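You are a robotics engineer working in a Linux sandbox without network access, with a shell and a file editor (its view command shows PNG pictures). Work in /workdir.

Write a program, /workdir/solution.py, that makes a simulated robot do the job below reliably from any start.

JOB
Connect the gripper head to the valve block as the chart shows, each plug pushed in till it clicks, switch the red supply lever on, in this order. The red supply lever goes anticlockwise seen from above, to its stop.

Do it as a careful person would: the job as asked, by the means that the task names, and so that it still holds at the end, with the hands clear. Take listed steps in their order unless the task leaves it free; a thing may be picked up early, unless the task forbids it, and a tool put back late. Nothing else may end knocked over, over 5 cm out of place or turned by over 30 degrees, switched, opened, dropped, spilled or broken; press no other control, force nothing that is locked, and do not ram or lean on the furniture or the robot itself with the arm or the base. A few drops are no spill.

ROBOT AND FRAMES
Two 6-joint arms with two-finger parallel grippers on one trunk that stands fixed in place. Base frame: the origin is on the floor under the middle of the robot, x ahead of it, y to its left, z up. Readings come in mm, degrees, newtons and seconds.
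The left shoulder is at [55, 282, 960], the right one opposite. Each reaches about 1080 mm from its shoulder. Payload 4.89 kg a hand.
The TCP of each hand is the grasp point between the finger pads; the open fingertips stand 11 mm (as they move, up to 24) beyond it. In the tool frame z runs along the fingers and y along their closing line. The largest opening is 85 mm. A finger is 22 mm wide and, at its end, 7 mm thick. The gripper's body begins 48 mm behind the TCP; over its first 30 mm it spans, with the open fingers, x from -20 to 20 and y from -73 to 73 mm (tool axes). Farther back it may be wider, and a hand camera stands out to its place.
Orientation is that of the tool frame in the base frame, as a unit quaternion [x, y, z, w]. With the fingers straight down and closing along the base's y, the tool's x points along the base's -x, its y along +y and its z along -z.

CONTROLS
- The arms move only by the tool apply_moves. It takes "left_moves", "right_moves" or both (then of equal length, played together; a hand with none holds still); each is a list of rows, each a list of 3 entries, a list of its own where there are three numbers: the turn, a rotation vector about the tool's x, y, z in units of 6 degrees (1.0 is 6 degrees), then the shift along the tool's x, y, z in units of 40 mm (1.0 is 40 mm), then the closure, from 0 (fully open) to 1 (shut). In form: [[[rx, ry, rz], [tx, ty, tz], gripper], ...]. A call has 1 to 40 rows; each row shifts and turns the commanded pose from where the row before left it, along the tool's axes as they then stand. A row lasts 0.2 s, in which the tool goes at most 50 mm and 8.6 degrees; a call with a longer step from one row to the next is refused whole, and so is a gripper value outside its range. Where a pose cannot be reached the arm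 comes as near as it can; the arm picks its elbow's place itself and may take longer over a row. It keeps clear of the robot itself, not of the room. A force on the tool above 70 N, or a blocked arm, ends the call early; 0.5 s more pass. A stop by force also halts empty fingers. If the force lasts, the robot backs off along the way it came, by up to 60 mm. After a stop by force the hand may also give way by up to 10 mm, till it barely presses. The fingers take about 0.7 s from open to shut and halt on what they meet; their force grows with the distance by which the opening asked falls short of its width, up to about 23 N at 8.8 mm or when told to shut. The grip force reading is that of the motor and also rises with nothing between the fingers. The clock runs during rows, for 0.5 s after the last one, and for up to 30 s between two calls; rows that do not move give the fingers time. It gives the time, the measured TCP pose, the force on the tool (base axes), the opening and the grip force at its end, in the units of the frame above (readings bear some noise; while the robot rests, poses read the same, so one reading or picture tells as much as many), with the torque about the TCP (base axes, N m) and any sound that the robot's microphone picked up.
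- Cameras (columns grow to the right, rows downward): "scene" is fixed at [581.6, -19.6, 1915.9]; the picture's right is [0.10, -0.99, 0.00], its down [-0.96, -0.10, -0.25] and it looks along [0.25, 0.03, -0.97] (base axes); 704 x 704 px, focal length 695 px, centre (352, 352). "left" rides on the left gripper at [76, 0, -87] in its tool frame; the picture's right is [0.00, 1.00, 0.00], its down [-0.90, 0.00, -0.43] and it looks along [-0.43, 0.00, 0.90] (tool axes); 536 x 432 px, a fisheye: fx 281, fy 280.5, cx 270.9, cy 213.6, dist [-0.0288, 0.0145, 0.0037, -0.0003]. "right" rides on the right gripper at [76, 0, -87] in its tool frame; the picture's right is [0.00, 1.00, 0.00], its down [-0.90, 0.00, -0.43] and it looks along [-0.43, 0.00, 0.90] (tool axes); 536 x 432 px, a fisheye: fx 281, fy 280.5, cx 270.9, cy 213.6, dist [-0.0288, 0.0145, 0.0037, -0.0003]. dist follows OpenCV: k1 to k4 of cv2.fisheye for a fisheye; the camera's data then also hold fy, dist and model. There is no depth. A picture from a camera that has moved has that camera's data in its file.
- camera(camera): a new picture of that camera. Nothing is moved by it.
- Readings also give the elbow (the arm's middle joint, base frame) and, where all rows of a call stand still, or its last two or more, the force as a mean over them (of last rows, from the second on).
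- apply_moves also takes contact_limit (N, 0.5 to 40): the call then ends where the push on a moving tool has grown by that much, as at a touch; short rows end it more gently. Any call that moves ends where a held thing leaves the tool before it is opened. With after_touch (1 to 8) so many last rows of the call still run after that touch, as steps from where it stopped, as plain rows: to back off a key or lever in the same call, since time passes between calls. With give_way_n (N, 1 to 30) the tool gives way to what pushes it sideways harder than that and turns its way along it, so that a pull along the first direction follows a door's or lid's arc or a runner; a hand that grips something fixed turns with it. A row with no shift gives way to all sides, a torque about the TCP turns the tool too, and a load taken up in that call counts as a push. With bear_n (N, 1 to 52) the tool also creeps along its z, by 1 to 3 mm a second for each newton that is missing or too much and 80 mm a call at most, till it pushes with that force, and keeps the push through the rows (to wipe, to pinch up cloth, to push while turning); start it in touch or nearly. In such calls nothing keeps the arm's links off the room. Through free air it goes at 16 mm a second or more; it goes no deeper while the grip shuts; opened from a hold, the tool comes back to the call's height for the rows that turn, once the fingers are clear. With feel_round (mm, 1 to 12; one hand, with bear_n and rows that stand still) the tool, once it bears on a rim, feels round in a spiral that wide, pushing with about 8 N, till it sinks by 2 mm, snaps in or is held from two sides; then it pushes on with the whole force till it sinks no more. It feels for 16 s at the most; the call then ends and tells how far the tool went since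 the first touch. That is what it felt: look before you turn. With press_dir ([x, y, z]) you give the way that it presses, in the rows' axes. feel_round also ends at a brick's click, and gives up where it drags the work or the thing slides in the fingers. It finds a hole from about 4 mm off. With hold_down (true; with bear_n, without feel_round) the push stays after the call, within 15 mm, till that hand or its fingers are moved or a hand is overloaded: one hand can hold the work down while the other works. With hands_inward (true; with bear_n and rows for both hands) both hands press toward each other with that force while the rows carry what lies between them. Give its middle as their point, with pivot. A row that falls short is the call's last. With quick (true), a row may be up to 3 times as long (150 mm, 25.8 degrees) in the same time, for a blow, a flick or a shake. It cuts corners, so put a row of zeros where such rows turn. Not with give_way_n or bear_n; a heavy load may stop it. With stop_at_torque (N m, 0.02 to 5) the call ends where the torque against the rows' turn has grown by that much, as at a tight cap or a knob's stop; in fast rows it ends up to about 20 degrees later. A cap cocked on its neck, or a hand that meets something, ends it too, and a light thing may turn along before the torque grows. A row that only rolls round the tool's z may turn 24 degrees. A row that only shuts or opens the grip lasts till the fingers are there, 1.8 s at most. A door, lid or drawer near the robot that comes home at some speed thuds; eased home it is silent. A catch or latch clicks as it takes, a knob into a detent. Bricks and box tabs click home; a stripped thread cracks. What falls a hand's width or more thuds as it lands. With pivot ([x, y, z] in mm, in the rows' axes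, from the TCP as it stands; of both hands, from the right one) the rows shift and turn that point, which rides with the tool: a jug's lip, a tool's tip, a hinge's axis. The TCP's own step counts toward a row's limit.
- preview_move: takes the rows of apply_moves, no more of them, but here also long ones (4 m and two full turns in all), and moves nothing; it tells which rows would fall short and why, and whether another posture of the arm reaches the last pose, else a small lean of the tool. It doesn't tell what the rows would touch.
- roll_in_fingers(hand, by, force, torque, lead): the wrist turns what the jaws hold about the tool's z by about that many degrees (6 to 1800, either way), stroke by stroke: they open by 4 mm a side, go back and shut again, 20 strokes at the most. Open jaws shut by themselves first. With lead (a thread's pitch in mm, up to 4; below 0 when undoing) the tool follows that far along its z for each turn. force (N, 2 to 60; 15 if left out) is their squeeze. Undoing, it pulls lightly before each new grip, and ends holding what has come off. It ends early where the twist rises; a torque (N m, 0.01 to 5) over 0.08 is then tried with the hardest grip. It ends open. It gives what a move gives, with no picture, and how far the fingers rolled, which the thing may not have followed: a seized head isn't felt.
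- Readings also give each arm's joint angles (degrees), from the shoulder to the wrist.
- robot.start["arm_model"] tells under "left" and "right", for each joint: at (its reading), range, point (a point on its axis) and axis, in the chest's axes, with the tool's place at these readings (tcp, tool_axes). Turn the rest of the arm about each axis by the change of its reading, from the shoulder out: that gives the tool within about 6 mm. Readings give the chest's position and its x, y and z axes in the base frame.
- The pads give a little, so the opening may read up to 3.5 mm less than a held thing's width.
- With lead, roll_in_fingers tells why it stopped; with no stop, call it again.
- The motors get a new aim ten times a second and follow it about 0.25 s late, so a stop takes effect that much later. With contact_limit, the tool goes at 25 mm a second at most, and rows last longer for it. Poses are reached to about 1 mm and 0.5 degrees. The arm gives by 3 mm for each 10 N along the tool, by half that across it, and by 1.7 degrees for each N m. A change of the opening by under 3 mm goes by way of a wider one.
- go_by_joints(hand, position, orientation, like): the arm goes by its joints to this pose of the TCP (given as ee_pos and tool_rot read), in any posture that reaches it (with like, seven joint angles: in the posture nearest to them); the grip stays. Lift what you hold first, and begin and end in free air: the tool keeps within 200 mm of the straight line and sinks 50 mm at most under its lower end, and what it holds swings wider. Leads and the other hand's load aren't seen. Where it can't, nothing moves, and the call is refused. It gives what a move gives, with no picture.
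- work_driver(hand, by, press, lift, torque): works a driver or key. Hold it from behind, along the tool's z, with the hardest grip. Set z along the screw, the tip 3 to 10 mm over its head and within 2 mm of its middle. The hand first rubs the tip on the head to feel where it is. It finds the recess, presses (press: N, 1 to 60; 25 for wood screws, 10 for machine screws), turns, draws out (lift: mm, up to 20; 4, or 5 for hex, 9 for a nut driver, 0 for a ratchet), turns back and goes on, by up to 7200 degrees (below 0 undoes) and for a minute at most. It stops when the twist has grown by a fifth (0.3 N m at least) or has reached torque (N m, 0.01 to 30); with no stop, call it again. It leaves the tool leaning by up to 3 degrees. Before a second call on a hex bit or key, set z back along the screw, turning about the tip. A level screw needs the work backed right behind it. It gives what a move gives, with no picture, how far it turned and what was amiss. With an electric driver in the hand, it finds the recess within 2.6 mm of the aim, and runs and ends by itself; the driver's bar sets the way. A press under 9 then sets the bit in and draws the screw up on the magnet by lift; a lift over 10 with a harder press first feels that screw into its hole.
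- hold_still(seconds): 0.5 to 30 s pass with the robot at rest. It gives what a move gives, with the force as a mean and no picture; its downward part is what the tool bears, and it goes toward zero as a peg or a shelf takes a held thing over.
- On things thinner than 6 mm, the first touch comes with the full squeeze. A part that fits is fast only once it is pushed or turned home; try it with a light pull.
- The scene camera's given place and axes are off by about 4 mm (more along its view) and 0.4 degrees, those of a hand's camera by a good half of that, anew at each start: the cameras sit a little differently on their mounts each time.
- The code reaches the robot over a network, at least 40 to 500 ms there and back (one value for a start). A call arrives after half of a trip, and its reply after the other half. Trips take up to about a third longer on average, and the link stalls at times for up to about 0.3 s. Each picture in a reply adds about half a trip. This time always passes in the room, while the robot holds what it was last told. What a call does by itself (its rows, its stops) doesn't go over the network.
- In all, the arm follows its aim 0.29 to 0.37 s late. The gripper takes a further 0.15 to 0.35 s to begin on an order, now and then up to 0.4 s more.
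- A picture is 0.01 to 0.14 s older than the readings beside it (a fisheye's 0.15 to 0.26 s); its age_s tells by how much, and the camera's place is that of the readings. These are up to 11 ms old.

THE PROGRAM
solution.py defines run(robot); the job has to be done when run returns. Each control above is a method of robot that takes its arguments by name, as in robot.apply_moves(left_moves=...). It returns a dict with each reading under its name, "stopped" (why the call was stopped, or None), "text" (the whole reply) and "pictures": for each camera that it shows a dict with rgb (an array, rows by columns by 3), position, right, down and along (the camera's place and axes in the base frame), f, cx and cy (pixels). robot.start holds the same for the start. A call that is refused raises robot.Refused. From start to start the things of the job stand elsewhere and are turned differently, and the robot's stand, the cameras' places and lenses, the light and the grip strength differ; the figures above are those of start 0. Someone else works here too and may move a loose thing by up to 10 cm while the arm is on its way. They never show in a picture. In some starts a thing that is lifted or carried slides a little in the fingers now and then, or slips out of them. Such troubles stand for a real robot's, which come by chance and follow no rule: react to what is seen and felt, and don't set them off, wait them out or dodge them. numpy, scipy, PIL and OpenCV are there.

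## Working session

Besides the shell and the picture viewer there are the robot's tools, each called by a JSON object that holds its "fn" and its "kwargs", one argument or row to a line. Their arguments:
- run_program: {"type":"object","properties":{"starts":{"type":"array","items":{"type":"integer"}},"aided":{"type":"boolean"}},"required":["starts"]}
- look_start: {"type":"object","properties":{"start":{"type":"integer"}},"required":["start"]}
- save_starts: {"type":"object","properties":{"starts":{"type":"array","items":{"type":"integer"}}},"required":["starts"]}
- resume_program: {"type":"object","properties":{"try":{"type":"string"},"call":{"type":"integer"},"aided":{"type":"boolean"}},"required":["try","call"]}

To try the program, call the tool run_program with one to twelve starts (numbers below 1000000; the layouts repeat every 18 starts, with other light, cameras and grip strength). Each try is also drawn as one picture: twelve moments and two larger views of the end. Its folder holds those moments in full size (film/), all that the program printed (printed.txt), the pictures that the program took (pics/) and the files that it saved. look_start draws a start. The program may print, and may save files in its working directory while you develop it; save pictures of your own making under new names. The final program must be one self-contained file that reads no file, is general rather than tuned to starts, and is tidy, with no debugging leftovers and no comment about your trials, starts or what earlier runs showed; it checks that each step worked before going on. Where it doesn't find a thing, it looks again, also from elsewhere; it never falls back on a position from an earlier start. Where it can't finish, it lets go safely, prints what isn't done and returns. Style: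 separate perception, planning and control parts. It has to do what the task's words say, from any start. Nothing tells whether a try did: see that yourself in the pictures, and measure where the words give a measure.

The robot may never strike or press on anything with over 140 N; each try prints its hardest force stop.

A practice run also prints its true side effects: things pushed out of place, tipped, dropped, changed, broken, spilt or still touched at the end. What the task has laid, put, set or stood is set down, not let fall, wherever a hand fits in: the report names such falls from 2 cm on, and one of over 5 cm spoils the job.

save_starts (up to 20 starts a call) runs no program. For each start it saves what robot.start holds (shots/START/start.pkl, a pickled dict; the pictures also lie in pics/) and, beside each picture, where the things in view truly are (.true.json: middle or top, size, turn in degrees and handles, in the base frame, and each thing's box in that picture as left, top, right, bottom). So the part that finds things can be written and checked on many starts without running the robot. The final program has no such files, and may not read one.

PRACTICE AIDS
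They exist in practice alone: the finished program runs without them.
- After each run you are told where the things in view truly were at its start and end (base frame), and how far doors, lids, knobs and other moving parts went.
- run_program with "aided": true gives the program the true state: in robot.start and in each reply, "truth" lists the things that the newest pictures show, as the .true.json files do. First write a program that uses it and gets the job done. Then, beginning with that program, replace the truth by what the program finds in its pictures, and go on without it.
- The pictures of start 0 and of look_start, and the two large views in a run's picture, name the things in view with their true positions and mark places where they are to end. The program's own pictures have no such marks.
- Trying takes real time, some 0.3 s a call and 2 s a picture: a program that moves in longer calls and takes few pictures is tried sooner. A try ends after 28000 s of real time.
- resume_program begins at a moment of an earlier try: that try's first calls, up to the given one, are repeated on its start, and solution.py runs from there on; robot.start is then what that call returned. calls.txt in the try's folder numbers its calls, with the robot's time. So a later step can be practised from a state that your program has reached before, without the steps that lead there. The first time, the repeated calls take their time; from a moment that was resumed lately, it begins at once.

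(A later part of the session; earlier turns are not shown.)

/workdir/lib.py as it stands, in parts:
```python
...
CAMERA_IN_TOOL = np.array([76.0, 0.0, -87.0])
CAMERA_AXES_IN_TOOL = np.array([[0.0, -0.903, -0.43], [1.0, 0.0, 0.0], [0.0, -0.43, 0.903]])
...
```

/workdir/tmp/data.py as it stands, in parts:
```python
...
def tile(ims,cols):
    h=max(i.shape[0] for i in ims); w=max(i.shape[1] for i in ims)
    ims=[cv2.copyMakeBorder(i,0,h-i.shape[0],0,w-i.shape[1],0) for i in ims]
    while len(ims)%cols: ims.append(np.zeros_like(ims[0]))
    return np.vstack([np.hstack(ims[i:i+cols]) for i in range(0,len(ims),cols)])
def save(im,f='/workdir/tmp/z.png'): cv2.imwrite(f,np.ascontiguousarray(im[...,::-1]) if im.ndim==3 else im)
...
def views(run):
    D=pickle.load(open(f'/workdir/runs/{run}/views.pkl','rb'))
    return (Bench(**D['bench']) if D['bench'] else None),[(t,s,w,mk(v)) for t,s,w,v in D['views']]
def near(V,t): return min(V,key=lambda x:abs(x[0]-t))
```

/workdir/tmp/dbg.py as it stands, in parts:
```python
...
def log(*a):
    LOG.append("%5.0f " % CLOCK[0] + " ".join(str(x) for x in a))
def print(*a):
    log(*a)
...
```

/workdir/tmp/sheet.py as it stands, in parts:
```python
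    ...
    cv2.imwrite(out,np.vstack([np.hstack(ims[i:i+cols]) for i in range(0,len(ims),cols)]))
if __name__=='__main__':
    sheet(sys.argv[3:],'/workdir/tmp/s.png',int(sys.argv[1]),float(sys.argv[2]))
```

```bash
cd /workdir && cat src/21_ports.py src/23_trace.py; cat tmp/v.py tmp/lg.sh; sed -n 1,80p tmp/data.py
```

```text
def face_patch(view, image, bench, name, half, step=0.25):
    """The image around a port as seen from straight ahead, with the points that it shows."""
    span = np.arange(-half, half + step / 2, step)
    points = bench.world(grid([0.0], PORT_Y[name] + span, PORT_Z + span)[0])
    return view.sample(image, points), points


def find_holes(view, colours, bench, search, names=PORT_Y):
    """Pixels of the empty ports' holes, by port name."""
    holes = {}
    for name in names:
        sight = bench.local(view.position) - [0.0, PORT_Y[name], PORT_Z]
        if -sight[0] < 0.66 * np.linalg.norm(sight):
            continue
        air = PORT_KIND[name] == AIR
        reach = 7.0 if search < 5 else 10.0
        span = np.arange(-reach, reach + 0.1, 0.25)
        radius = np.hypot(*np.meshgrid(span, span))
        ring = cv2.GaussianBlur(((radius > (3.8 if air else 4.6)) & (radius < 8.5)).astype(np.float32), (0, 0), 4)
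        patch, points = face_patch(view, colours.blueness if air else colours.greenness, bench, name, reach + search)
        if air or search >= 5:
            patch = np.maximum(patch, 0.0)
        match = cv2.matchTemplate(patch, ring, cv2.TM_CCOEFF_NORMED, mask=(radius <= reach).astype(np.float32))
        match = np.nan_to_num(match, nan=0.0, posinf=0.0, neginf=0.0)
        row, column = np.unravel_index(match.argmax(), match.shape)
        inside = 0 < row < len(match) - 1 and 0 < column < len(match) - 1
        if inside and match[row, column] > 0.7 and patch.max() > (0.35 if air else 0.1):
            holes[name] = view.project(points[row + len(span) // 2, column + len(span) // 2])
    return holes


def calibrate(bench, views):
    """Fits the bench and the hand cameras' mounts to the ports in (side, view) pairs.

    Returns the bench and the mount error for each side, or None where too few ports agree.
    """
    colours = [Colours(view) for _, view in views]
    x = np.r_[bench.origin, bench.yaw, np.zeros(12)]

    def unpack(x):
        return Bench(x[:3], x[3]), {"left": x[4:10], "right": x[10:16]}

    def misses(x, holes):
        bench, mounts = unpack(x)
        return np.vstack([view.remounted(mounts[side]).project([bench.port(n) for n in found]) - list(found.values())
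                          for (side, view), found in zip(views, holes) if found])

    prior = 0.25 / np.tile([1.5, 1.5, 4.0, 0.25, 0.25, 0.25], 2)
    for search, scale in ((15.0, 2.0), (12.0, 1.5), (6.0, 0.7), (2.5, 0.3)):
        bench, mounts = unpack(x)
        holes = [find_holes(view.remounted(mounts[side]), c, bench, search) for (side, view), c in zip(views, colours)]
        if sum(len(found) for found in holes) < 8:
            return None
        x = least_squares(lambda x: np.r_[misses(x, holes).ravel(), prior * x[4:]], x, loss="soft_l1", f_scale=scale).x
    errors = np.linalg.norm(misses(x, holes), axis=1)
    print("calibration", len(errors), [len(h) for h in holes], np.percentile(errors, [50, 90]).round(2), x.round(2))  #DBG
    return unpack(x) if np.sum(errors < 1.0) >= 4 * len(views) else None


def trace(top, plug, ends=(), length=LEAD_LENGTH + 30.0):
    """Follows a plug's cable by a beam search over smooth curves.

    Returns the likeliest course and, for each (point, yaw) in ends, how well the cable
    can be followed into it, from 0 to 1.
    """
    light, red, blue = np.moveaxis(top.contrast, -1, 0)
    signal = (blue - red) / 0.22 if plug.kind == AIR else -light / 0.1 - np.maximum(blue - red - 0.15, 0.0) / 0.1
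    signal, seen = signal.astype(np.float32), top.seen.astype(np.float32)
    stride, bends = 4.0, np.array([-17.0, -9.0, -3.5, 0.0, 3.5, 9.0, 17.0])
    beams = np.array([[*(plug.along(PLUG_TAIL) + side * heading(plug.yaw + 90.0))[:2], plug.yaw + 180.0, 0.0]
                      for side in (-1.5, 0.0, 1.5)])
    courses = beams[:, None, :2]
    quality = np.zeros(len(ends))
    for count in range(1, int(length / stride)):
        parents = np.repeat(np.arange(len(beams)), len(bends))
        bend = np.tile(bends, len(beams))
        yaw = beams[parents, 2] + bend
        ahead = np.column_stack([np.cos(np.radians(yaw)), np.sin(np.radians(yaw))])
        spots, across = beams[parents, :2] + stride * ahead, ahead[:, ::-1] * [-4.5, 4.5]
        middle = top.at(signal, spots)
        flank = np.maximum(np.minimum(top.at(signal, spots + across), top.at(signal, spots - across)), 0.0)
        reward = np.where(top.at(seen, spots) > 0.9, np.clip(middle - 0.7 * flank, 0.0, 1.0), 0.35)
        scores = beams[parents, 3] + reward - (bend / 22.0) ** 2
        order = np.argsort(-scores)
        cells = np.round(np.column_stack([spots / 2.0, yaw / 12.0])[order]).astype(np.int64) @ [1 << 32, 1 << 16, 1]
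        keep = order[np.sort(np.unique(cells, return_index=True)[1])[:500]]
        beams = np.column_stack([spots, yaw, scores])[keep]
        courses = np.concatenate([courses[parents[keep]], beams[:, None, :2]], axis=1)
        for k, (point, end_yaw) in enumerate(ends if count * stride > 0.55 * LEAD_LENGTH else ()):
            there = (np.linalg.norm(beams[:, :2] - point[:2], axis=1) < 6.0) & (np.abs(wrap(beams[:, 2] - end_yaw)) < 40.0)
            if there.any():
                quality[k] = max(quality[k], beams[there, 3].max() / count)
    return courses[0], quality


def glyph_of(ink):
    """A character's ink, cut out and brought to a standard size."""
    labels = ndimage.label(ink > 0.5)[0]
    inner = labels[len(labels) // 4:-len(labels) // 4]
    if not inner.any():
        return np.zeros(16 * 16)
    stroke = labels == np.bincount(inner[inner > 0]).argmax()
    rows, columns = np.nonzero(stroke)
    ink = ink * ndimage.binary_dilation(stroke, iterations=3)
    height, middle = np.ptp(rows) + 1.0, (columns.min() + columns.max()) / 2.0
    width = max(np.ptp(columns) + 1.0, 0.6 * height)
    cut = cv2.getRectSubPix(ink.astype(np.float32), (int(width * 1.2), int(height * 1.2)), (middle, (rows.min() + rows.max()) / 2.0))
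    glyph = cv2.GaussianBlur(cv2.resize(cut, (16, 16), interpolation=cv2.INTER_AREA), (0, 0), 0.7).ravel()
    return (glyph - glyph.mean()) / (np.linalg.norm(glyph - glyph.mean()) + 1e-9)


def read_column(cells, kinds, names):
    """The names on a column of tiles, or None where they are in doubt."""
    def sample(name):
        font = cv2.FONT_HERSHEY_COMPLEX if name == "1" else cv2.FONT_HERSHEY_SIMPLEX
        return glyph_of(cv2.putText(np.zeros((96, 96), np.uint8), name, (18, 72), font, 2.2, 255, 8, cv2.LINE_AA) / 255.0)

    samples = np.array([sample(name) for name in names])
    glyphs = np.array([glyph_of(ramp(cell, np.percentile(cell, 15), np.percentile(cell, 97))) for cell in cells])
    likeness = glyphs @ samples.T - [[kind != PORT_KIND[name] for name in names] for kind in kinds]
    rows, columns = linear_sum_assignment(-likeness)
    log(likeness[rows, columns].round(2), min(likeness[a, columns[a]] + likeness[b, columns[b]] - likeness[a, columns[b]] - likeness[b, columns[a]] for a, b in itertools.combinations(rows, 2)))  #DBG
    return [names[k] for k in columns] if likeness[rows, columns].min() > 0.55 else None


def read_chart(view, bench):
    """The chart's (valve port, head port) pairs, or None where it can't be read in this view."""
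    down, right = grid(np.arange(260.0, -20.0, -0.5), np.arange(260.0, -260.0, -0.5)).transpose(2, 0, 1)
    slope = np.array([np.sin(np.radians(CHART_LEAN)), 0.0, np.cos(np.radians(CHART_LEAN))])
    points = bench.world(CHART_FOOT + down[..., None] * slope + right[..., None] * [0.0, 1.0, 0.0])
    light, red, blue = np.moveaxis(view.sample(Colours(view).layers, points), -1, 0)
    paper_red, paper_blue = np.median(red[140:420, 400:640]), np.median(blue[140:420, 400:640])
    coloured = (red < paper_red - 0.16) & (light > 0)
    boxes = []
    for (across,) in ndimage.find_objects(ndimage.label(ndimage.grey_closing(coloured.mean(axis=0), 61) > 0.35)[0]):
        filled = ndimage.label(ndimage.binary_closing(coloured[:, across].mean(axis=1) > 0.3, iterations=14))[0]
        if 50 < across.stop - across.start < 130 and filled.any():
            rows = np.flatnonzero(filled == np.bincount(filled[filled > 0]).argmax())
            boxes.append((across.start, rows[0], across.stop - across.start, len(rows)))
    if len(boxes) != 2 or abs(boxes[0][3] - boxes[1][3]) > 25 or boxes[0][3] < 200:
        return None
    columns, middles = [], []
    for (left, top, width, height), names in zip(boxes, (VALVE_PORTS, HEAD_PORTS)):
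        pitch = height / len(names)
        cuts = [np.s_[int(top + (k + 0.08) * pitch):int(top + (k + 0.92) * pitch), left + width // 6:left + width - width // 6]
                for k in range(len(names))]
        kinds = [AIR if np.percentile(blue[cut], 70) > paper_blue + 0.12 else SENSOR for cut in cuts]
        columns.append(read_column([np.exp(light[cut]) for cut in cuts], kinds, names))
        middles.append(top + (np.arange(len(names)) + 0.5) * pitch)
    if None in columns:
        return None
    across = np.linspace(boxes[0][0] + boxes[0][2], boxes[1][0], 60)
    darkest = ndimage.minimum_filter1d(light, 13, axis=0)
    lines = [[ndimage.map_coordinates(darkest, [np.linspace(a, b, 60), across], order=1).mean() for b in middles[1]] for a in middles[0]]
    pairs = [(columns[0][a], columns[1][b]) for a, b in zip(*linear_sum_assignment(lines))]
    return pairs if all(PORT_KIND[a] == PORT_KIND[b] for a, b in pairs) else None
# v.py run cols scale [c] t1 t2 ...   (c = crop to the fingers)
from data import *
a=sys.argv[1:]; b,V=views(a[0]); cols=int(a[1]); sc=float(a[2]); crop='c' in a; ims=[]
for t in [x for x in a[3:] if x!='c']:
    t,s,w,v=near(V,float(t)); im=np.ascontiguousarray(v.rgb[::-1,::-1])
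    if crop: im=im[100:260,205:325]
    im=cv2.resize(im,None,fx=sc,fy=sc,interpolation=cv2.INTER_CUBIC if sc>1 else cv2.INTER_AREA)
    cv2.putText(im,'%.0f %s'%(t,s[0]),(4,16),0,.55,(255,255,0),2); ims.append(im)
save(tile(ims,cols))
#!/bin/bash
# lg.sh run from to
awk -v a=$2 -v b=$3 '$1>=a && $1<=b' /workdir/runs/$1/log.txt | grep -v "edge \|candidate.*False.* -\?0.0[0-9]$" | sed 's/np.float64//g; s/array//g; s/  */ /g' | cut -c1-150
import sys; sys.path.insert(0,'/workdir')
from lib import *
import lib; lib.log=print
import pickle,json,time,glob
np.set_printoptions(precision=2,suppress=True,linewidth=200)
def mk(d):
    v=View.__new__(View); v.__dict__.update(d); return v
def load(run):
    D=pickle.load(open(run+'/data.pkl','rb'))
    for k in D:
        if k=='views': D[k]=[(s,mk(v)) for s,v in D[k]]
        elif k=='start': D[k]=[mk(v) for v in D[k]]
        elif k=='coarse': D[k]=Bench(**D[k])
        else: D[k]=mk(D[k])
    return D
def png(f):
    p=json.load(open(f[:-4]+'.json')); p['rgb']=cv2.imread(f)[...,::-1].copy(); return View(p)
def tile(ims,cols):
    h=max(i.shape[0] for i in ims); w=max(i.shape[1] for i in ims)
    ims=[cv2.copyMakeBorder(i,0,h-i.shape[0],0,w-i.shape[1],0) for i in ims]
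    while len(ims)%cols: ims.append(np.zeros_like(ims[0]))
    return np.vstack([np.hstack(ims[i:i+cols]) for i in range(0,len(ims),cols)])
def save(im,f='/workdir/tmp/z.png'): cv2.imwrite(f,np.ascontiguousarray(im[...,::-1]) if im.ndim==3 else im)
RUNS={i:f'/workdir/runs/006_start{i}' for i in [1,2,7,10,13,16]}
def views(run):
    D=pickle.load(open(f'/workdir/runs/{run}/views.pkl','rb'))
    return (Bench(**D['bench']) if D['bench'] else None),[(t,s,w,mk(v)) for t,s,w,v in D['views']]
def near(V,t): return min(V,key=lambda x:abs(x[0]-t))
```

```bash
cd /workdir && ls runs/008_start0 runs/008_start0/film | head -40; tmp/lg.sh 008_start0 0 900 | head -150
```

```text
runs/008_start0:
calls.txt
film
film.png
log.txt
pics
printed.txt
solution.py
views.pkl

runs/008_start0/film:
00_0s.png
01_33s.png
02_79s.png
03_105s.png
04_138s.png
05_175s.png
06_234s.png
07_296s.png
08_374s.png
09_466s.png
10_613s.png
11_720s.png
 14 bench Bench(origin=([819.7, -34.5, 710.5]), yaw=(1.1591406703384293))
 40 bench Bench(origin=([815.5, -30.3, 719.2]), yaw=(1.0132090074249054))
 53 calibration 48 [8, 4, 8, 4, 7, 5, 8, 4] [0.2 0.4] [812.3 -29.5 730.1 0.1 0.4 0.2 -6.7 0.1 0.2 -0.2 0.1 -1. -1.6 -0.2 0.1 0. ]
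 70 [0.8 0.9 0.8 0.8 0.9 0.9] 0.24577343
 70 [0.7 0.9 0.9 0.9 0.8 0.9] 0.30748212
 70 The chart says: 1-B, 2-D, 3-A, 4-C, 5-F, 6-E
 70 LEAD 2 right [ 197.1 -297.7 7. ] yaw 27 tilt 10 twist 0 cost 0.2 Q [-115. -45. 7.] plugs 12
 79 hover (([-0.2, -0.9, 0. ]), 1, (0.03)) 0.2
 84 lowered [-0.9 -0.1 0.2] [-0.7 0.2 0. ] None
 85 shut 14.2 [ 0. -0.2 0.1]
 87 in hand 14.2 -0.25
 107 in hand 14.2 -3.0
 112 probe 0 0 depth 2.7 [-4.7 -2.7 1.1] False
 116 pushed depth 9.5 [-23.9 -7. 5.6] heard: snap False
 121 Port 2: clicked in.
 123 candidate [-135.7 -33. 7. ] -76 True [ True False False] 3.15
 123 candidate [ 3.7 238.7 7. ] -32 False [False False True] -1.20
 123 END D right [-135.7 -33. 7. ] yaw -76 tilt 10 twist 0 cost 0.0
 130 hover (([0. , 0.1, 0. ]), 0, (0.04)) 0.0
 135 lowered [-0.3 0.6 -1.1] [-0.7 -0.2 0. ] None
 138 shut 13.6 [-0.3 0.1 -0.2]
 140 in hand 13.6 -0.5
 145 in hand 13.6 0.75
 151 probe 0 0 depth 3.3 [-3.8 -2.4 2.1] False
 154 pushed depth 12.5 [-15.8 -5.1 4.9] heard: snap False
 160 Port D: clicked in.
 166 LEAD 5 right [ -50.6 -361. 7. ] yaw 54 tilt 10 twist 0 cost 0.0 Q [-115. -165. 7.] plugs 10
 172 hover (([ 0.1, -0.6, 0. ]), -1, (0.03)) 0.2
 177 lowered [-0.5 0. -0.7] [ 0.6 -0.5 0. ] None
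 179 shut 14.3 [-0.3 0.5 0.6]
 181 in hand 14.3 -0.5
 200 in hand 14.3 None
 200 Trouble: the plug has slipped in the fingers
 222 LEAD F right [-122. -201.7 7. ] yaw -62 tilt 10 twist 0 cost 0.0 Q [-125. -360. 7.] plugs 10
 228 hover (([ 0.6, -0.1, 0. ]), 0, (0.03)) 0.0
 232 lowered [-0.3 1.2 1.2] [-1.7 0.4 0.2] None
 236 shut 14.1 [ 0.5 0.5 -0.1]
 238 in hand 14.1 0.0
 256 in hand 14.1 0.25
 262 probe 0 0 depth 3.1 [-2.6 -0.8 -0.7] False
 266 pushed depth 13.0 [-13.9 0.7 2.8] heard: snap False
 271 Port F: clicked in.
 273 candidate [-153.1 -362.4 7. ] -75 True [ True False False] 3.14
 273 candidate [ 226.7 -248.9 7. ] -24 False [False False True] -1.20
 273 candidate [ 176.2 -190.8 7. ] -25 False [False False True] -1.20
 273 END 5 right [-153.1 -362.4 7. ] yaw -75 tilt 10 twist 0 cost 0.0
 280 hover (([ 0.4, -0.2, 0. ]), 0, (0.03)) 0.0
 285 lowered [0.8 1.4 0.9] [-0.2 -0.7 0. ] None
 288 shut 13.5 [ 1.3 0.7 -0.4]
 290 in hand 13.5 -0.5
 296 in hand 14.0 -1.75
 302 probe 0 0 depth 2.7 [-5.2 -2. 0.6] False
 306 pushed depth 11.4 [-19.2 -2.8 2.6] heard: snap False
 311 Port 5: clicked in.
 317 LEAD B left [183.3 282.9 7. ] yaw -1 tilt 20 twist 0 cost 0.7 Q [-115. 150. 7.] plugs 8
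 328 hover (([-0.7, 0.1, 0. ]), 0, (0.03)) 1.5
 334 lowered [-0.4 0. 0.6] [0. 0.1 0. ] None
 336 shut 13.9 [-0.1 0.3 -0.5]
 338 in hand 13.9 0.0
 357 in hand 13.9 0.75
 362 probe 0 0 depth 2.8 [-2.5 -0.8 -1.1] False
 365 pushed depth 12.9 [-12.6 0.5 0.6] heard: snap False
 371 Port B: clicked in.
 373 candidate [-91.5 148.7 7. ] 40 True [ True False False False False] 3.16
 373 candidate [-72.9 246.3 7. ] -33 False [False False False True False] -0.80
 373 candidate [ 3.3 236.8 7. ] -41 False [False False True False False] -1.03
 373 END 1 left [-91.5 148.7 7. ] yaw 40 tilt 10 twist 0 cost 0.2
 379 hover (([-0.1, 0.3, 0. ]), 2, (0.03)) 0.6
 383 lowered [-2. 0.4 0.1] [ 0.4 0.1 -0.5] None
 385 shut 13.9 [-0.7 0.5 -0.3]
 387 in hand 13.9 0.75
 391 in hand 13.9 -0.75
 399 probe 0 0 depth -0.3 [-1. -0.6 -0.3] True
 403 probe 0 2.5 depth -0.3 [-1. 0.7 -0.3] True
 407 probe 0 -2.5 depth 3.4 [-4. 0.4 0.8] False
 410 pushed depth 12.4 [-14.7 0.8 4.3] heard: snap False
 415 Port 1: clicked in.
 421 LEAD 4 left [-72.5 247. 7. ] yaw -30 tilt 10 twist 0 cost 0.2 Q [-115. -135. 7.] plugs 6
 427 hover (([ 0.3, -0.8, 0. ]), -1, (0.03)) 0.5
 432 lowered [ 0.9 -0.2 0. ] [-0.1 1.1 -0.7] None
 434 shut 13.7 [ 0. -0.6 0.1]
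 436 in hand 13.7 -1.0
 457 in hand 13.7 1.0
 463 probe 0 0 depth 3.0 [-3. -2.5 0.3] False
 466 pushed depth 12.6 [-18.5 1.6 4.6] heard: snap False
 471 Port 4: clicked in.
 474 candidate [-118.6 -131. 7. ] -89 True [ True] 3.20
 474 END C left [-118.6 -131. 7. ] yaw -89 tilt 10 twist 0 cost 0.0
 480 hover (([ 0.4, -0.4, 0. ]), 1, (0.04)) 0.0
 485 lowered [ 0.3 -0.4 0. ] [-0.3 0. -0.4] None
 487 shut 13.6 [-0.5 0. 0.3]
 489 in hand 13.6 -0.25
 494 in hand 13.6 0.0
 499 probe 0 0 depth 2.6 [-3.3 0. 0.1] False
 502 pushed depth 12.6 [-12.5 2.2 1.5] heard: snap False
 507 Port C: clicked in.
 514 LEAD A left [-78. 400.1 7. ] yaw -28 tilt 10 twist 0 cost 0.1 Q [-105. 240. 7.] plugs 4
 519 hover (([0.7, 0.2, 0. ]), 1, (0.03)) 1.0
 524 lowered [ 0.4 -0.7 0. ] [ 0.2 0.1 -0.1] None
 526 shut 13.5 [-0.8 -0.6 -0.1]
 528 ended early: stopped in row 4 (left hand): the held thing left the tool; the commanded pose is now the measured one [728.3 375.1 801.8] [728.4 37
 528 Trouble: the left arm's move ended early: stopped in row 4 (left hand): the held thing left the tool; the commanded pose is now the measured one
 539 LEAD A left [ -2. 396.6 7. ] yaw -28 tilt 10 twist 0 cost 0.5 Q [-105. 240. 7.] plugs 4
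 543 hover (([ 1.2, -0.9, 0. ]), 2, (0.03)) 0.3
 548 lowered [ 0.6 -0.3 0.4] [-0.6 -0.4 -0.9] None
 550 shut 13.6 [-0.5 -0.2 -0.2]
 552 in hand 13.6 -1.5
 555 ended early: stopped in row 9 (left hand): the held thing left the tool; the commanded pose is now the measured one [804.6 365.2 903.7] [ 805. 30
 555 Trouble: the left arm's move ended early: stopped in row 9 (left hand): the held thing left the tool; the commanded pose is now the measured one
 566 LEAD A left [-76.1 405.1 7. ] yaw -36 tilt 0 twist 0 cost 2.3 Q [-105. 240. 7.] plugs 4
 571 hover (([ 0.5, -0.5, 0. ]), 0, (0.03)) 2.6
 576 lowered [-0.3 0.3 -1. ] [0.4 0. 0.1] None
 579 shut 14.4 [-0.3 -0.1 -0.2]
 581 in hand 14.4 -0.5
 599 in hand 13.4 0.25
 606 probe 0 0 depth 3.0 [-3.8 2.5 0.1] False
 609 pushed depth 12.5 [-15. 5. 2.7] heard: snap False
 614 Port A: clicked in.
 617 candidate [-99.4 202.9 7. ] 71 True [ True] 3.09
 617 END 3 left [-99.4 202.9 7. ] yaw 71 tilt 10 twist 0 cost 1.4
 623 hover (([0.3, 0.9, 0. ]), -1, (0.03)) 2.4
 628 lowered [-0. 0.7 -1.3] [-0.6 0.2 0.1] None
 633 shut 13.5 [-0.1 -0.4 -0.4]
 635 in hand 13.5 0.5
 640 in hand 13.5 -0.25
 645 probe 0 0 depth 3.5 [-3.2 -0.1 -0.7] False
 648 pushed depth 4.2 [-3.6 0.5 1.3] True
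 658 shoved [10.9 0.9 -1.1] [0.4 0.6 0.2] False
 664 Trouble: the plug in port 3 didn't click
 669 candidate [-23.5 141.8 7. ] 32 True [ True] 3.02
 669 END 3 left [-23.5 141.8 7. ] yaw 32 tilt 40 twist -24 cost 13.0
 674 hover (([4.2, 0.3, 0. ]), 16, (0.1)) None
 674 Trouble: the plug doesn't lie as it seemed to
 682 candidate [-23.3 141.1 7. ] 30 True [ True] 3.20
 682 END 3 left [-23.3 141.1 7. ] yaw 30 tilt 40 twist -24 cost 17.7
 687 hover (([4.5, 0.7, 0. ]), 16, (0.1)) None
 687 Trouble: the plug doesn't lie as it seemed to
 694 candidate [-23.7 140.8 7. ] 29 True [ True] 3.20
 694 END 3 left [-23.7 140.8 7. ] yaw 29 tilt 40 twist -24 cost 20.6
 698 hover (([4.7, 1. , 0. ]), 19, (0.1)) None
 698 Trouble: the plug doesn't lie as it seemed to
 706 candidate [-23.7 141.5 7. ] 31 True [ True] 3.20
 706 END 3 left [-23.7 141.5 7. ] yaw 31 tilt 40 twist -24 cost 23.0
 711 hover (([4.9, 0.5, 0. ]), 16, (0.09)) None
 711 Trouble: the plug doesn't lie as it seemed to
 719 Not done: ports 3 6 E are empty and the supply is off.
```

```bash
cd /workdir && grep -n " 64[0-9]\.\| 39[5-9]\.\| 40[0-9]\." runs/008_start0/calls.txt | cut -c1-250 | head -30; head -3 runs/008_start0/calls.txt; cat runs/008_start0/printed.txt | tail -5; for s in 1 2 7 10 16; do echo == $s; grep "probe.*True\|pushed.*True\|shoved\|lever" runs/008_start$s/log.txt | cut -c1-140; done
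```

```text
167:167 396.3 s apply_moves
168:168 398.8 s apply_moves
169:169 400.4 s apply_moves
170:170 402.6 s apply_moves
171:171 404.1 s apply_moves
172:172 406.7 s apply_moves
279:279 640.2 s camera
280:280 642.2 s apply_moves
281:281 645.0 s apply_moves
282:282 647.7 s apply_moves
283:283 649.0 s apply_moves
1 3.5 s apply_moves
2 11.4 s apply_moves
3 11.9 s camera
719.3 8   719 Not done: ports 3 6 E are empty and the supply is off.
== 1
  541    shoved [11.3 -1.4  2.3] [ 0.3 -0.1 -0.1]  False
  596    probe 0 0 depth -0.9 [-1.6 -0.3  0.8] True
  657 lever at -87.5
  668    lever [ 56.5  33.1 128.3] [ 1.  -1.8  0. ] heard: snapheard: click True
  671 lever at 0.0
== 2
  277    probe 0 0 depth -0.5 [-1.   0.1 -0.6] True
  282    probe 0 2.5 depth -0.4 [-1.6 -0.3  0.7] True
  496    probe 0 0 depth 1.1 [-1.9  0.1 -0.2] True
  501    probe 0 2.5 depth 0.8 [-1.9  0.2 -0.3] True
  510    probe 0 5 depth 0.9 [-0.   0.6  0.2] True
  519    probe -2.2 0 depth 1.1 [-1.8  0.3  0.3] True
  537    shoved [ 1.6 -0.6 -2.6] [-26.7   0.7  -0.2] heard: snap False
  662    probe 0 0 depth -0.9 [-0.7 -0.3 -0.1] True
  664    probe 0 2.5 depth -0.9 [-0.6 -0.5  0.2] True
  668    probe 0 -2.5 depth -1.0 [-0.9 -0.5  1. ] True
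  674    probe 0 5 depth -0.9 [-0.6 -0.8  0.1] True
  732 lever at -88.0
  742    lever [ 57.2  33.  128.6] [ 1.1 -6.6 -2.8] heard: click True
  746 lever at 0.5
== 7
  280    probe 0 0 depth -1.2 [-1.8 -0.1  0.1] True
  316    probe 0 0 depth 2.5 [ 0.5 -0.1  2. ] True
  756    probe 0 0 depth -1.5 [-2.3  0.1  0.7] True
  761    probe 0 2.5 depth -1.2 [ 0.8 -0.4 -2.2] True
  767    probe 0 -2.5 depth -1.3 [-0.9 -0.3  0.5] True
  770    probe 0 5 depth -1.3 [-1.6 -0.6 -0.3] True
  775    probe 2.2 0 depth -1.5 [-1.1  0.3  0.2] True
  778    probe -2.2 0 depth -1.4 [-1.6  0.6  0.6] True
  781    probe 0 -5 depth -1.5 [-0.4  0.1 -0.2] True
  785    probe 0 7.5 depth -1.4 [ 0.1 -0.6 -0.8] True
  848 lever at -88.5
  859    lever [ 54.5  33.  127.4] [-0.7 -1.3  0. ] heard: snapheard: click True
  863 lever at -1.0
== 10
  101    probe 0 0 depth -1.3 [ 0.1 -0.2 -0.5] True
  106    probe 0 2.5 depth -1.1 [-0.6 -0.9  0.8] True
  109    probe 0 -2.5 depth 1.1 [1.  1.  1.7] True
  113    probe 0 5 depth -1.1 [-2.4  0.4 -1.3] True
  559    probe 0 2.5 depth 1.5 [-1.5  0.7 -0.5] True
  561    pushed depth 2.6 [-1.8 -0.2 -0.5]  True
  570    shoved [10.2  0.2 -0.3] [ 0.5 -0.  -0.1]  False
  706 lever at -88.5
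  718    lever [ 56.7  34.9 133.8] [ -5.2 -15.6   0.6] heard: snapheard: click False
  722 lever at 0.0
== 16
  342    probe 0 0 depth -3.6 [-1.3 -0.3 -0.2] True
  346    probe 0 2.5 depth -3.3 [-1.3 -0.6 -0.2] True
  351    pushed depth 5.5 [-2.3 -2.3 -0.5]  True
  360    shoved [ 1.4 -1.  -1.7] [-24.7   2.    2.1] heard: snap False
  527    probe 0 0 depth 1.7 [-2.1  0.1  0.1] True
  529    pushed depth 1.9 [-3.1 -0.3  0.3]  True
  537    shoved [10.1 -0.6 -1.4] [ 0.1 -0.4 -0.3]  False
```

```bash
cd /workdir && tmp/lg.sh 008_start7 640 900; echo; tmp/lg.sh 008_start16 380 900
```

```text
 647 LEAD C right [ 43.4 -270.7 7. ] yaw -9 tilt 30 twist 24 cost 13.9 Q [-145. -255. 7.] plugs 2
 651 hover (([1.2, 0.8, 0. ]), -1, (0.03)) 14.4
 655 lowered [-0.5 0.8 2.4] [-1.2 -0.9 4.8] None
 660 shut 14.1 [-0.5 0.1 1.4]
 661 in hand 0.1 None
 661 Trouble: the plug has slipped in the fingers
 671 LEAD C right [ 47.8 -273.3 7. ] yaw 1 tilt 20 twist 12 cost 9.9 Q [-145. -255. 7.] plugs 2
 676 hover (([0.1, 0.9, 0. ]), -1, (0.03)) None
 676 Trouble: the plug doesn't lie as it seemed to
 685 LEAD C right [ 47.6 -272.9 7. ] yaw -0 tilt 30 twist 12 cost 12.3 Q [-145. -255. 7.] plugs 2
 689 hover (([0.2, 0.8, 0. ]), 0, (0.03)) 14.1
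 693 lowered [-0.7 -1.3 4. ] [ 0.5 -0.1 -1. ] None
 696 shut 14.0 [0.5 0. 1.3]
 698 in hand 14.0 2.75
 714 in hand 14.0 0.25
 719 probe 0 0 depth 4.4 [-2.4 0.9 -0.9] False
 722 pushed depth 13.2 [-10. 0.1 1.2] heard: snap False
 726 Port C: clicked in.
 728 candidate [-200.1 -163.1 7. ] 79 True [ True] 2.59
 728 END 4 left [-200.1 -163.1 7. ] yaw 79 tilt 10 twist 0 cost 3.4
 739 hover (([-0.1, 1.2, 0. ]), 2, (0.03)) 4.8
 742 lowered [-2.8 -3.1 1.7] [0.6 0.3 0.2] None
 745 shut 14.0 [ 0.2 -0.1 -0.3]
 747 in hand 14.0 0.25
 751 in hand 14.0 -1.5
 756 probe 0 0 depth -1.5 [-2.3 0.1 0.7] True
 761 probe 0 2.5 depth -1.2 [ 0.8 -0.4 -2.2] True
 767 probe 0 -2.5 depth -1.3 [-0.9 -0.3 0.5] True
 770 probe 0 5 depth -1.3 [-1.6 -0.6 -0.3] True
 775 probe 2.2 0 depth -1.5 [-1.1 0.3 0.2] True
 778 probe -2.2 0 depth -1.4 [-1.6 0.6 0.6] True
 781 probe 0 -5 depth -1.5 [-0.4 0.1 -0.2] True
 785 probe 0 7.5 depth -1.4 [ 0.1 -0.6 -0.8] True
 787 Trouble: the plug doesn't find its way into port 4
 801 candidate [-115.8 151.3 7. ] 20 True [ True] 3.18
 801 END 4 left [-115.8 151.3 7. ] yaw 20 tilt 10 twist 0 cost 3.4
 805 hover (([-0.5, 1.4, 0. ]), 4, (0.03)) 1.2
 809 lowered [0.4 0.8 0.1] [ 1.1 -0.2 1.5] None
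 810 shut 14.1 [-0.5 -0.2 -0.1]
 812 in hand 14.1 -0.75
 814 in hand 14.1 0.0
 819 probe 0 0 depth 3.1 [-4.9 -0.4 0.3] False
 822 pushed depth 11.9 [-22.2 5.1 5.2] heard: snap False
 827 Port 4: clicked in.
 829 port 1 [ 0.3 -0.8 0. ] 1 0.04
 829 port 2 [ 0.5 -0.4 0. ] 0 0.04
 829 port 3 [ 0. -0.1 0. ] -1 0.04
 829 port 4 [ 0.4 -0.3 0. ] 1 0.05
 829 port 5 [ 1.1 -0.5 0. ] 0 0.02
 829 port 6 [ 1.4 -0.6 0. ] -1 0.02
 838 port A [1. 0.6 0. ] 3 0.03
 838 port B [ 0.9 -0.2 0. ] 0 0.03
 838 port C [-0.2 -0.3 0. ] 0 0.03
 838 port D [ 0.2 -0.3 0. ] -1 0.04
 838 port E [ 1.4 -0.5 0. ] 0 0.03
 838 port F [ 1.1 -0.4 0. ] -2 0.03
 848 lever at -88.5
 859 lever [ 54.5 33. 127.4] [-0.7 -1.3 0. ] heard: snapheard: click True
 863 lever at -1.0
 868 Done: all leads are connected and the supply is on.

 380 in hand 13.7 1.25
 385 probe 0 0 depth 3.2 [-2.9 1.1 2. ] False
 388 pushed depth 13.0 [-13.4 1.6 2.9] heard: snap False
 392 Port 4: clicked in.
 416 LEAD 3 left [133. 142.6 7. ] yaw 33 tilt 0 twist -24 cost 8.4 Q [-115. 330. 7.] plugs 4
 420 hover None None
 420 Trouble: the plug doesn't lie as it seemed to
 430 LEAD 3 left [133. 142.6 7. ] yaw 33 tilt 0 twist -24 cost 11.4 Q [-115. 330. 7.] plugs 4
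 433 hover None None
 433 Trouble: the plug doesn't lie as it seemed to
 441 LEAD 3 left [133. 142.6 7. ] yaw 33 tilt 0 twist -24 cost 14.3 Q [-115. 330. 7.] plugs 4
 445 hover None None
 445 Trouble: the plug doesn't lie as it seemed to
 455 LEAD 3 left [133. 142.6 7. ] yaw 33 tilt 0 twist -24 cost 17.4 Q [-115. 330. 7.] plugs 4
 460 hover None None
 460 Trouble: the plug doesn't lie as it seemed to
 468 LEAD 3 left [133. 142.6 7. ] yaw 33 tilt 0 twist -24 cost 20.4 Q [-115. 330. 7.] plugs 4
 472 hover None None
 472 Trouble: the plug doesn't lie as it seemed to
 482 LEAD 3 left [133. 142.6 7. ] yaw 33 tilt 0 twist -24 cost 23.3 Q [-115. 330. 7.] plugs 4
 485 hover None None
 485 Trouble: the plug doesn't lie as it seemed to
 493 LEAD 3 left [133. 142.6 7. ] yaw 33 tilt 0 twist -24 cost 26.3 Q [-115. 330. 7.] plugs 4
 496 hover (([0.5, 1.6, 0. ]), 2, (0.01)) 26.6
 500 lowered [-1. -0.6 -1.7] [-0.2 0.3 1.8] None
 502 shut 13.5 [ 0.9 -0.4 1.9]
 504 in hand 13.5 2.75
 521 in hand 13.5 1.0
 527 probe 0 0 depth 1.7 [-2.1 0.1 0.1] True
 529 pushed depth 1.9 [-3.1 -0.3 0.3] True
 537 shoved [10.1 -0.6 -1.4] [ 0.1 -0.4 -0.3] False
 541 Trouble: the plug in port 3 didn't click
 547 Not done: ports 3 6 A E are empty and the supply is off.
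```

```bash
cd /workdir && tmp/lg.sh 008_start10 530 575; tmp/lg.sh 008_start1 515 545;  tmp/lg.sh 008_start2 485 540; cd tmp; cat > vv.py <<'E'
# vv.py cols scale run:t ...  (crop to the fingers)
from data import *
a=sys.argv[1:]; cols=int(a[0]); sc=float(a[1]); ims=[]; C={}
full='f' in a
for x in a[2:]:
    if x=='f': continue
    r,t=x.split(':')
    if r not in C: C[r]=views(r)
    t,s,w,v=near(C[r][1],float(t)); im=np.ascontiguousarray(v.rgb[::-1,::-1])
    if not full: im=im[100:260,205:325]
    im=cv2.resize(im,None,fx=sc,fy=sc,interpolation=cv2.INTER_CUBIC if sc>1 else cv2.INTER_AREA)
    cv2.putText(im,'%s %.0f %s'%(r.split('t')[-1],t,s[0]),(4,16),0,.55,(255,255,0),2); ims.append(im)
save(tile(ims,cols))
E
python3 vv.py 5 2.5 008_start0:635 008_start0:640 008_start0:494 008_start0:200 008_start0:181 008_start7:747 008_start7:751 008_start7:814 008_start16:504 008_start16:521
```

```text
 546 in hand 13.9 0.0
 552 probe 0 0 depth 1.4 [-7.2 -1.5 0.3] False
 559 probe 0 2.5 depth 1.5 [-1.5 0.7 -0.5] True
 561 pushed depth 2.6 [-1.8 -0.2 -0.5] True
 570 shoved [10.2 0.2 -0.3] [ 0.5 -0. -0.1] False
 574 Trouble: the plug in port E didn't click
 524 in hand 14.0 -0.25
 529 probe 0 0 depth 3.1 [-4.6 1.3 -0.1] False
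 532 pushed depth 11.3 [-20.1 2.4 -2.3] False
 541 shoved [11.3 -1.4 2.3] [ 0.3 -0.1 -0.1] False
 545 Trouble: the plug in port 3 didn't click
 485 in hand 13.6 0.75
 490 in hand 13.6 0.25
 496 probe 0 0 depth 1.1 [-1.9 0.1 -0.2] True
 501 probe 0 2.5 depth 0.8 [-1.9 0.2 -0.3] True
 505 probe 0 -2.5 depth 1.0 [-3.2 -1.1 0.6] False
 510 probe 0 5 depth 0.9 [-0. 0.6 0.2] True
 514 probe 2.2 0 depth 1.1 [-5.7 -0.2 1.3] False
 519 probe -2.2 0 depth 1.1 [-1.8 0.3 0.3] True
 524 probe 0 -5 depth 3.4 [-2.2 2. -4.2] False
 527 pushed depth 11.5 [-18.6 2.1 4.8] False
 537 shoved [ 1.6 -0.6 -2.6] [-26.7 0.7 -0.2] heard: snap False
```

View /workdir/tmp/z.png

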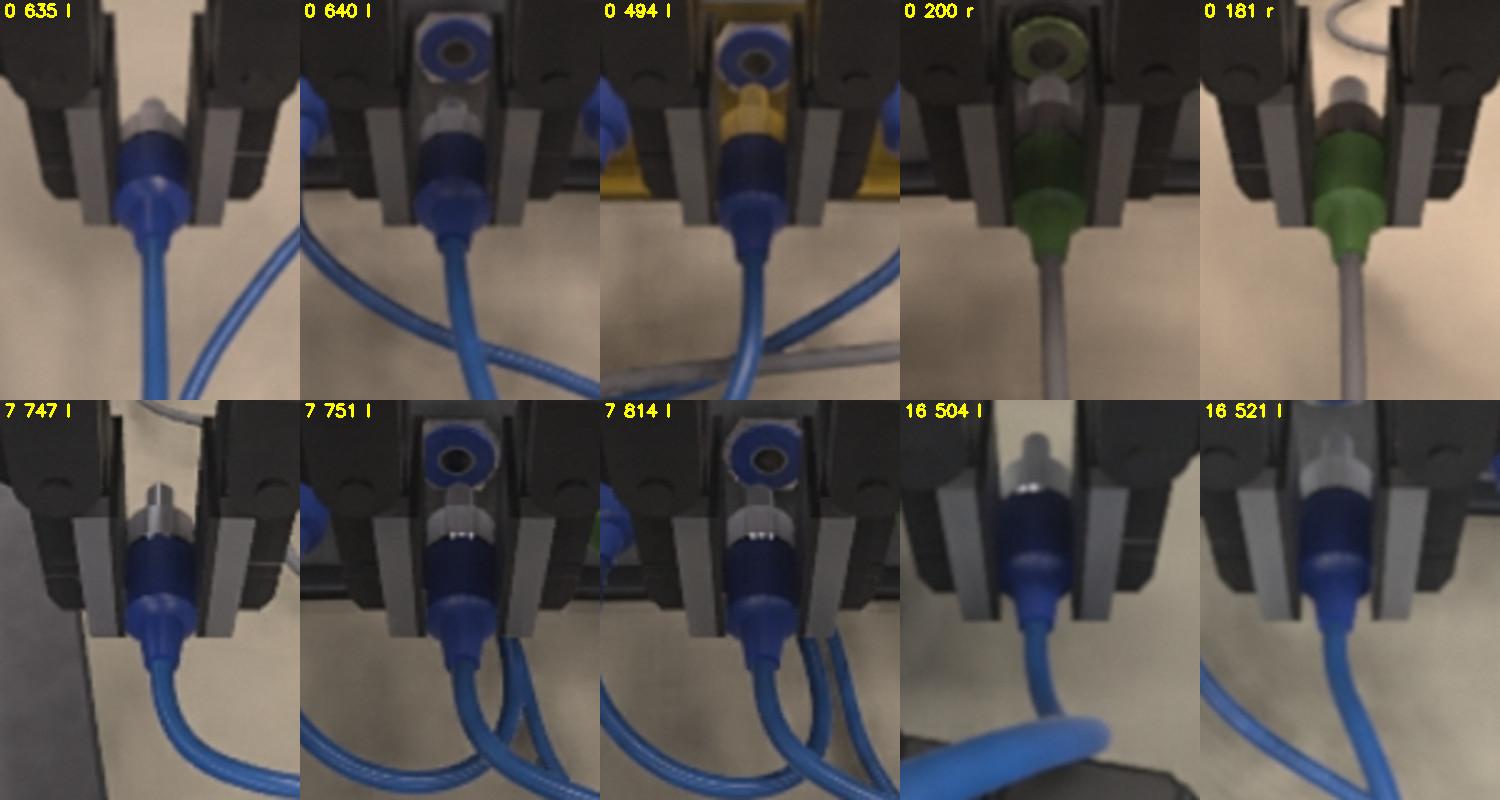

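```bash
cd /workdir/tmp && cat > held.py <<'E'
from data import *
import re
def held_views(run):
    """in-hand views with log info"""
    b,V=views(run); L=open(f'/workdir/runs/{run}/log.txt').read().splitlines()
    out=[]; port=None; n=0
    for i,l in enumerate(L):
        m=re.match(r'\s*(\d+) (LEAD|END) +(\w) (\w+).*tilt (\d+) twist (-?\d+)',l)
        if m: port=m.group(3); tilt=float(m.group(5)); tw=float(m.group(6)); n=0
        m=re.match(r'\s*(\d+) +in hand ([\d.]+) (\S+)',l)
        if m and float(m.group(2))>6:
            t,s,w,v=near(V,float(m.group(1)))
            res=[]
            for l2 in L[i+1:]:
                if 'LEAD' in l2 or 'END' in l2: break
                k=re.search(r'probe (\S+) (\S+) depth (\S+)',l2)
                if k: res.append('%s,%s:%s'%k.groups())
                k=re.search(r'pushed depth (\S+) \[ *(\S+) +(\S+) +(\S+?) *\](.*)',l2)
                if k: res.append('P%s f%s z%s %s'%(k.group(1),k.group(2),k.group(4),'snap' if 'snap' in k.group(5) else 'NO'))
            out.append(dict(run=run,t=t,side=s,w=w,v=v,port=port,tilt=tilt,twist=tw,n=n,slide=m.group(3),res=' '.join(res),bench=b)); n+=1
    return out
def tool_of(v):
    A=v.axes@np.linalg.inv(CAMERA_AXES_IN_TOOL)
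    return v.position-A@CAMERA_IN_TOOL, A
if __name__=='__main__':
    H=[h for s in (0,1,2,7,10,16) for h in held_views(f'008_start{s}')]
    print(len(H))
    ims=[]
    for h in [h for h in H if h['n']==0][::3][:24]:
        im=np.ascontiguousarray(h['v'].rgb[::-1,::-1])[115:225,235:295]
        im=cv2.resize(im,None,fx=3,fy=3,interpolation=cv2.INTER_CUBIC)
        cv2.putText(im,'%s %.0f t%d'%(h['run'].split('t')[-1],h['t'],h['tilt']),(4,16),0,.55,(255,255,0),2); ims.append(im)
    save(tile(ims,8))
E
python3 held.py
```

```text
145
```

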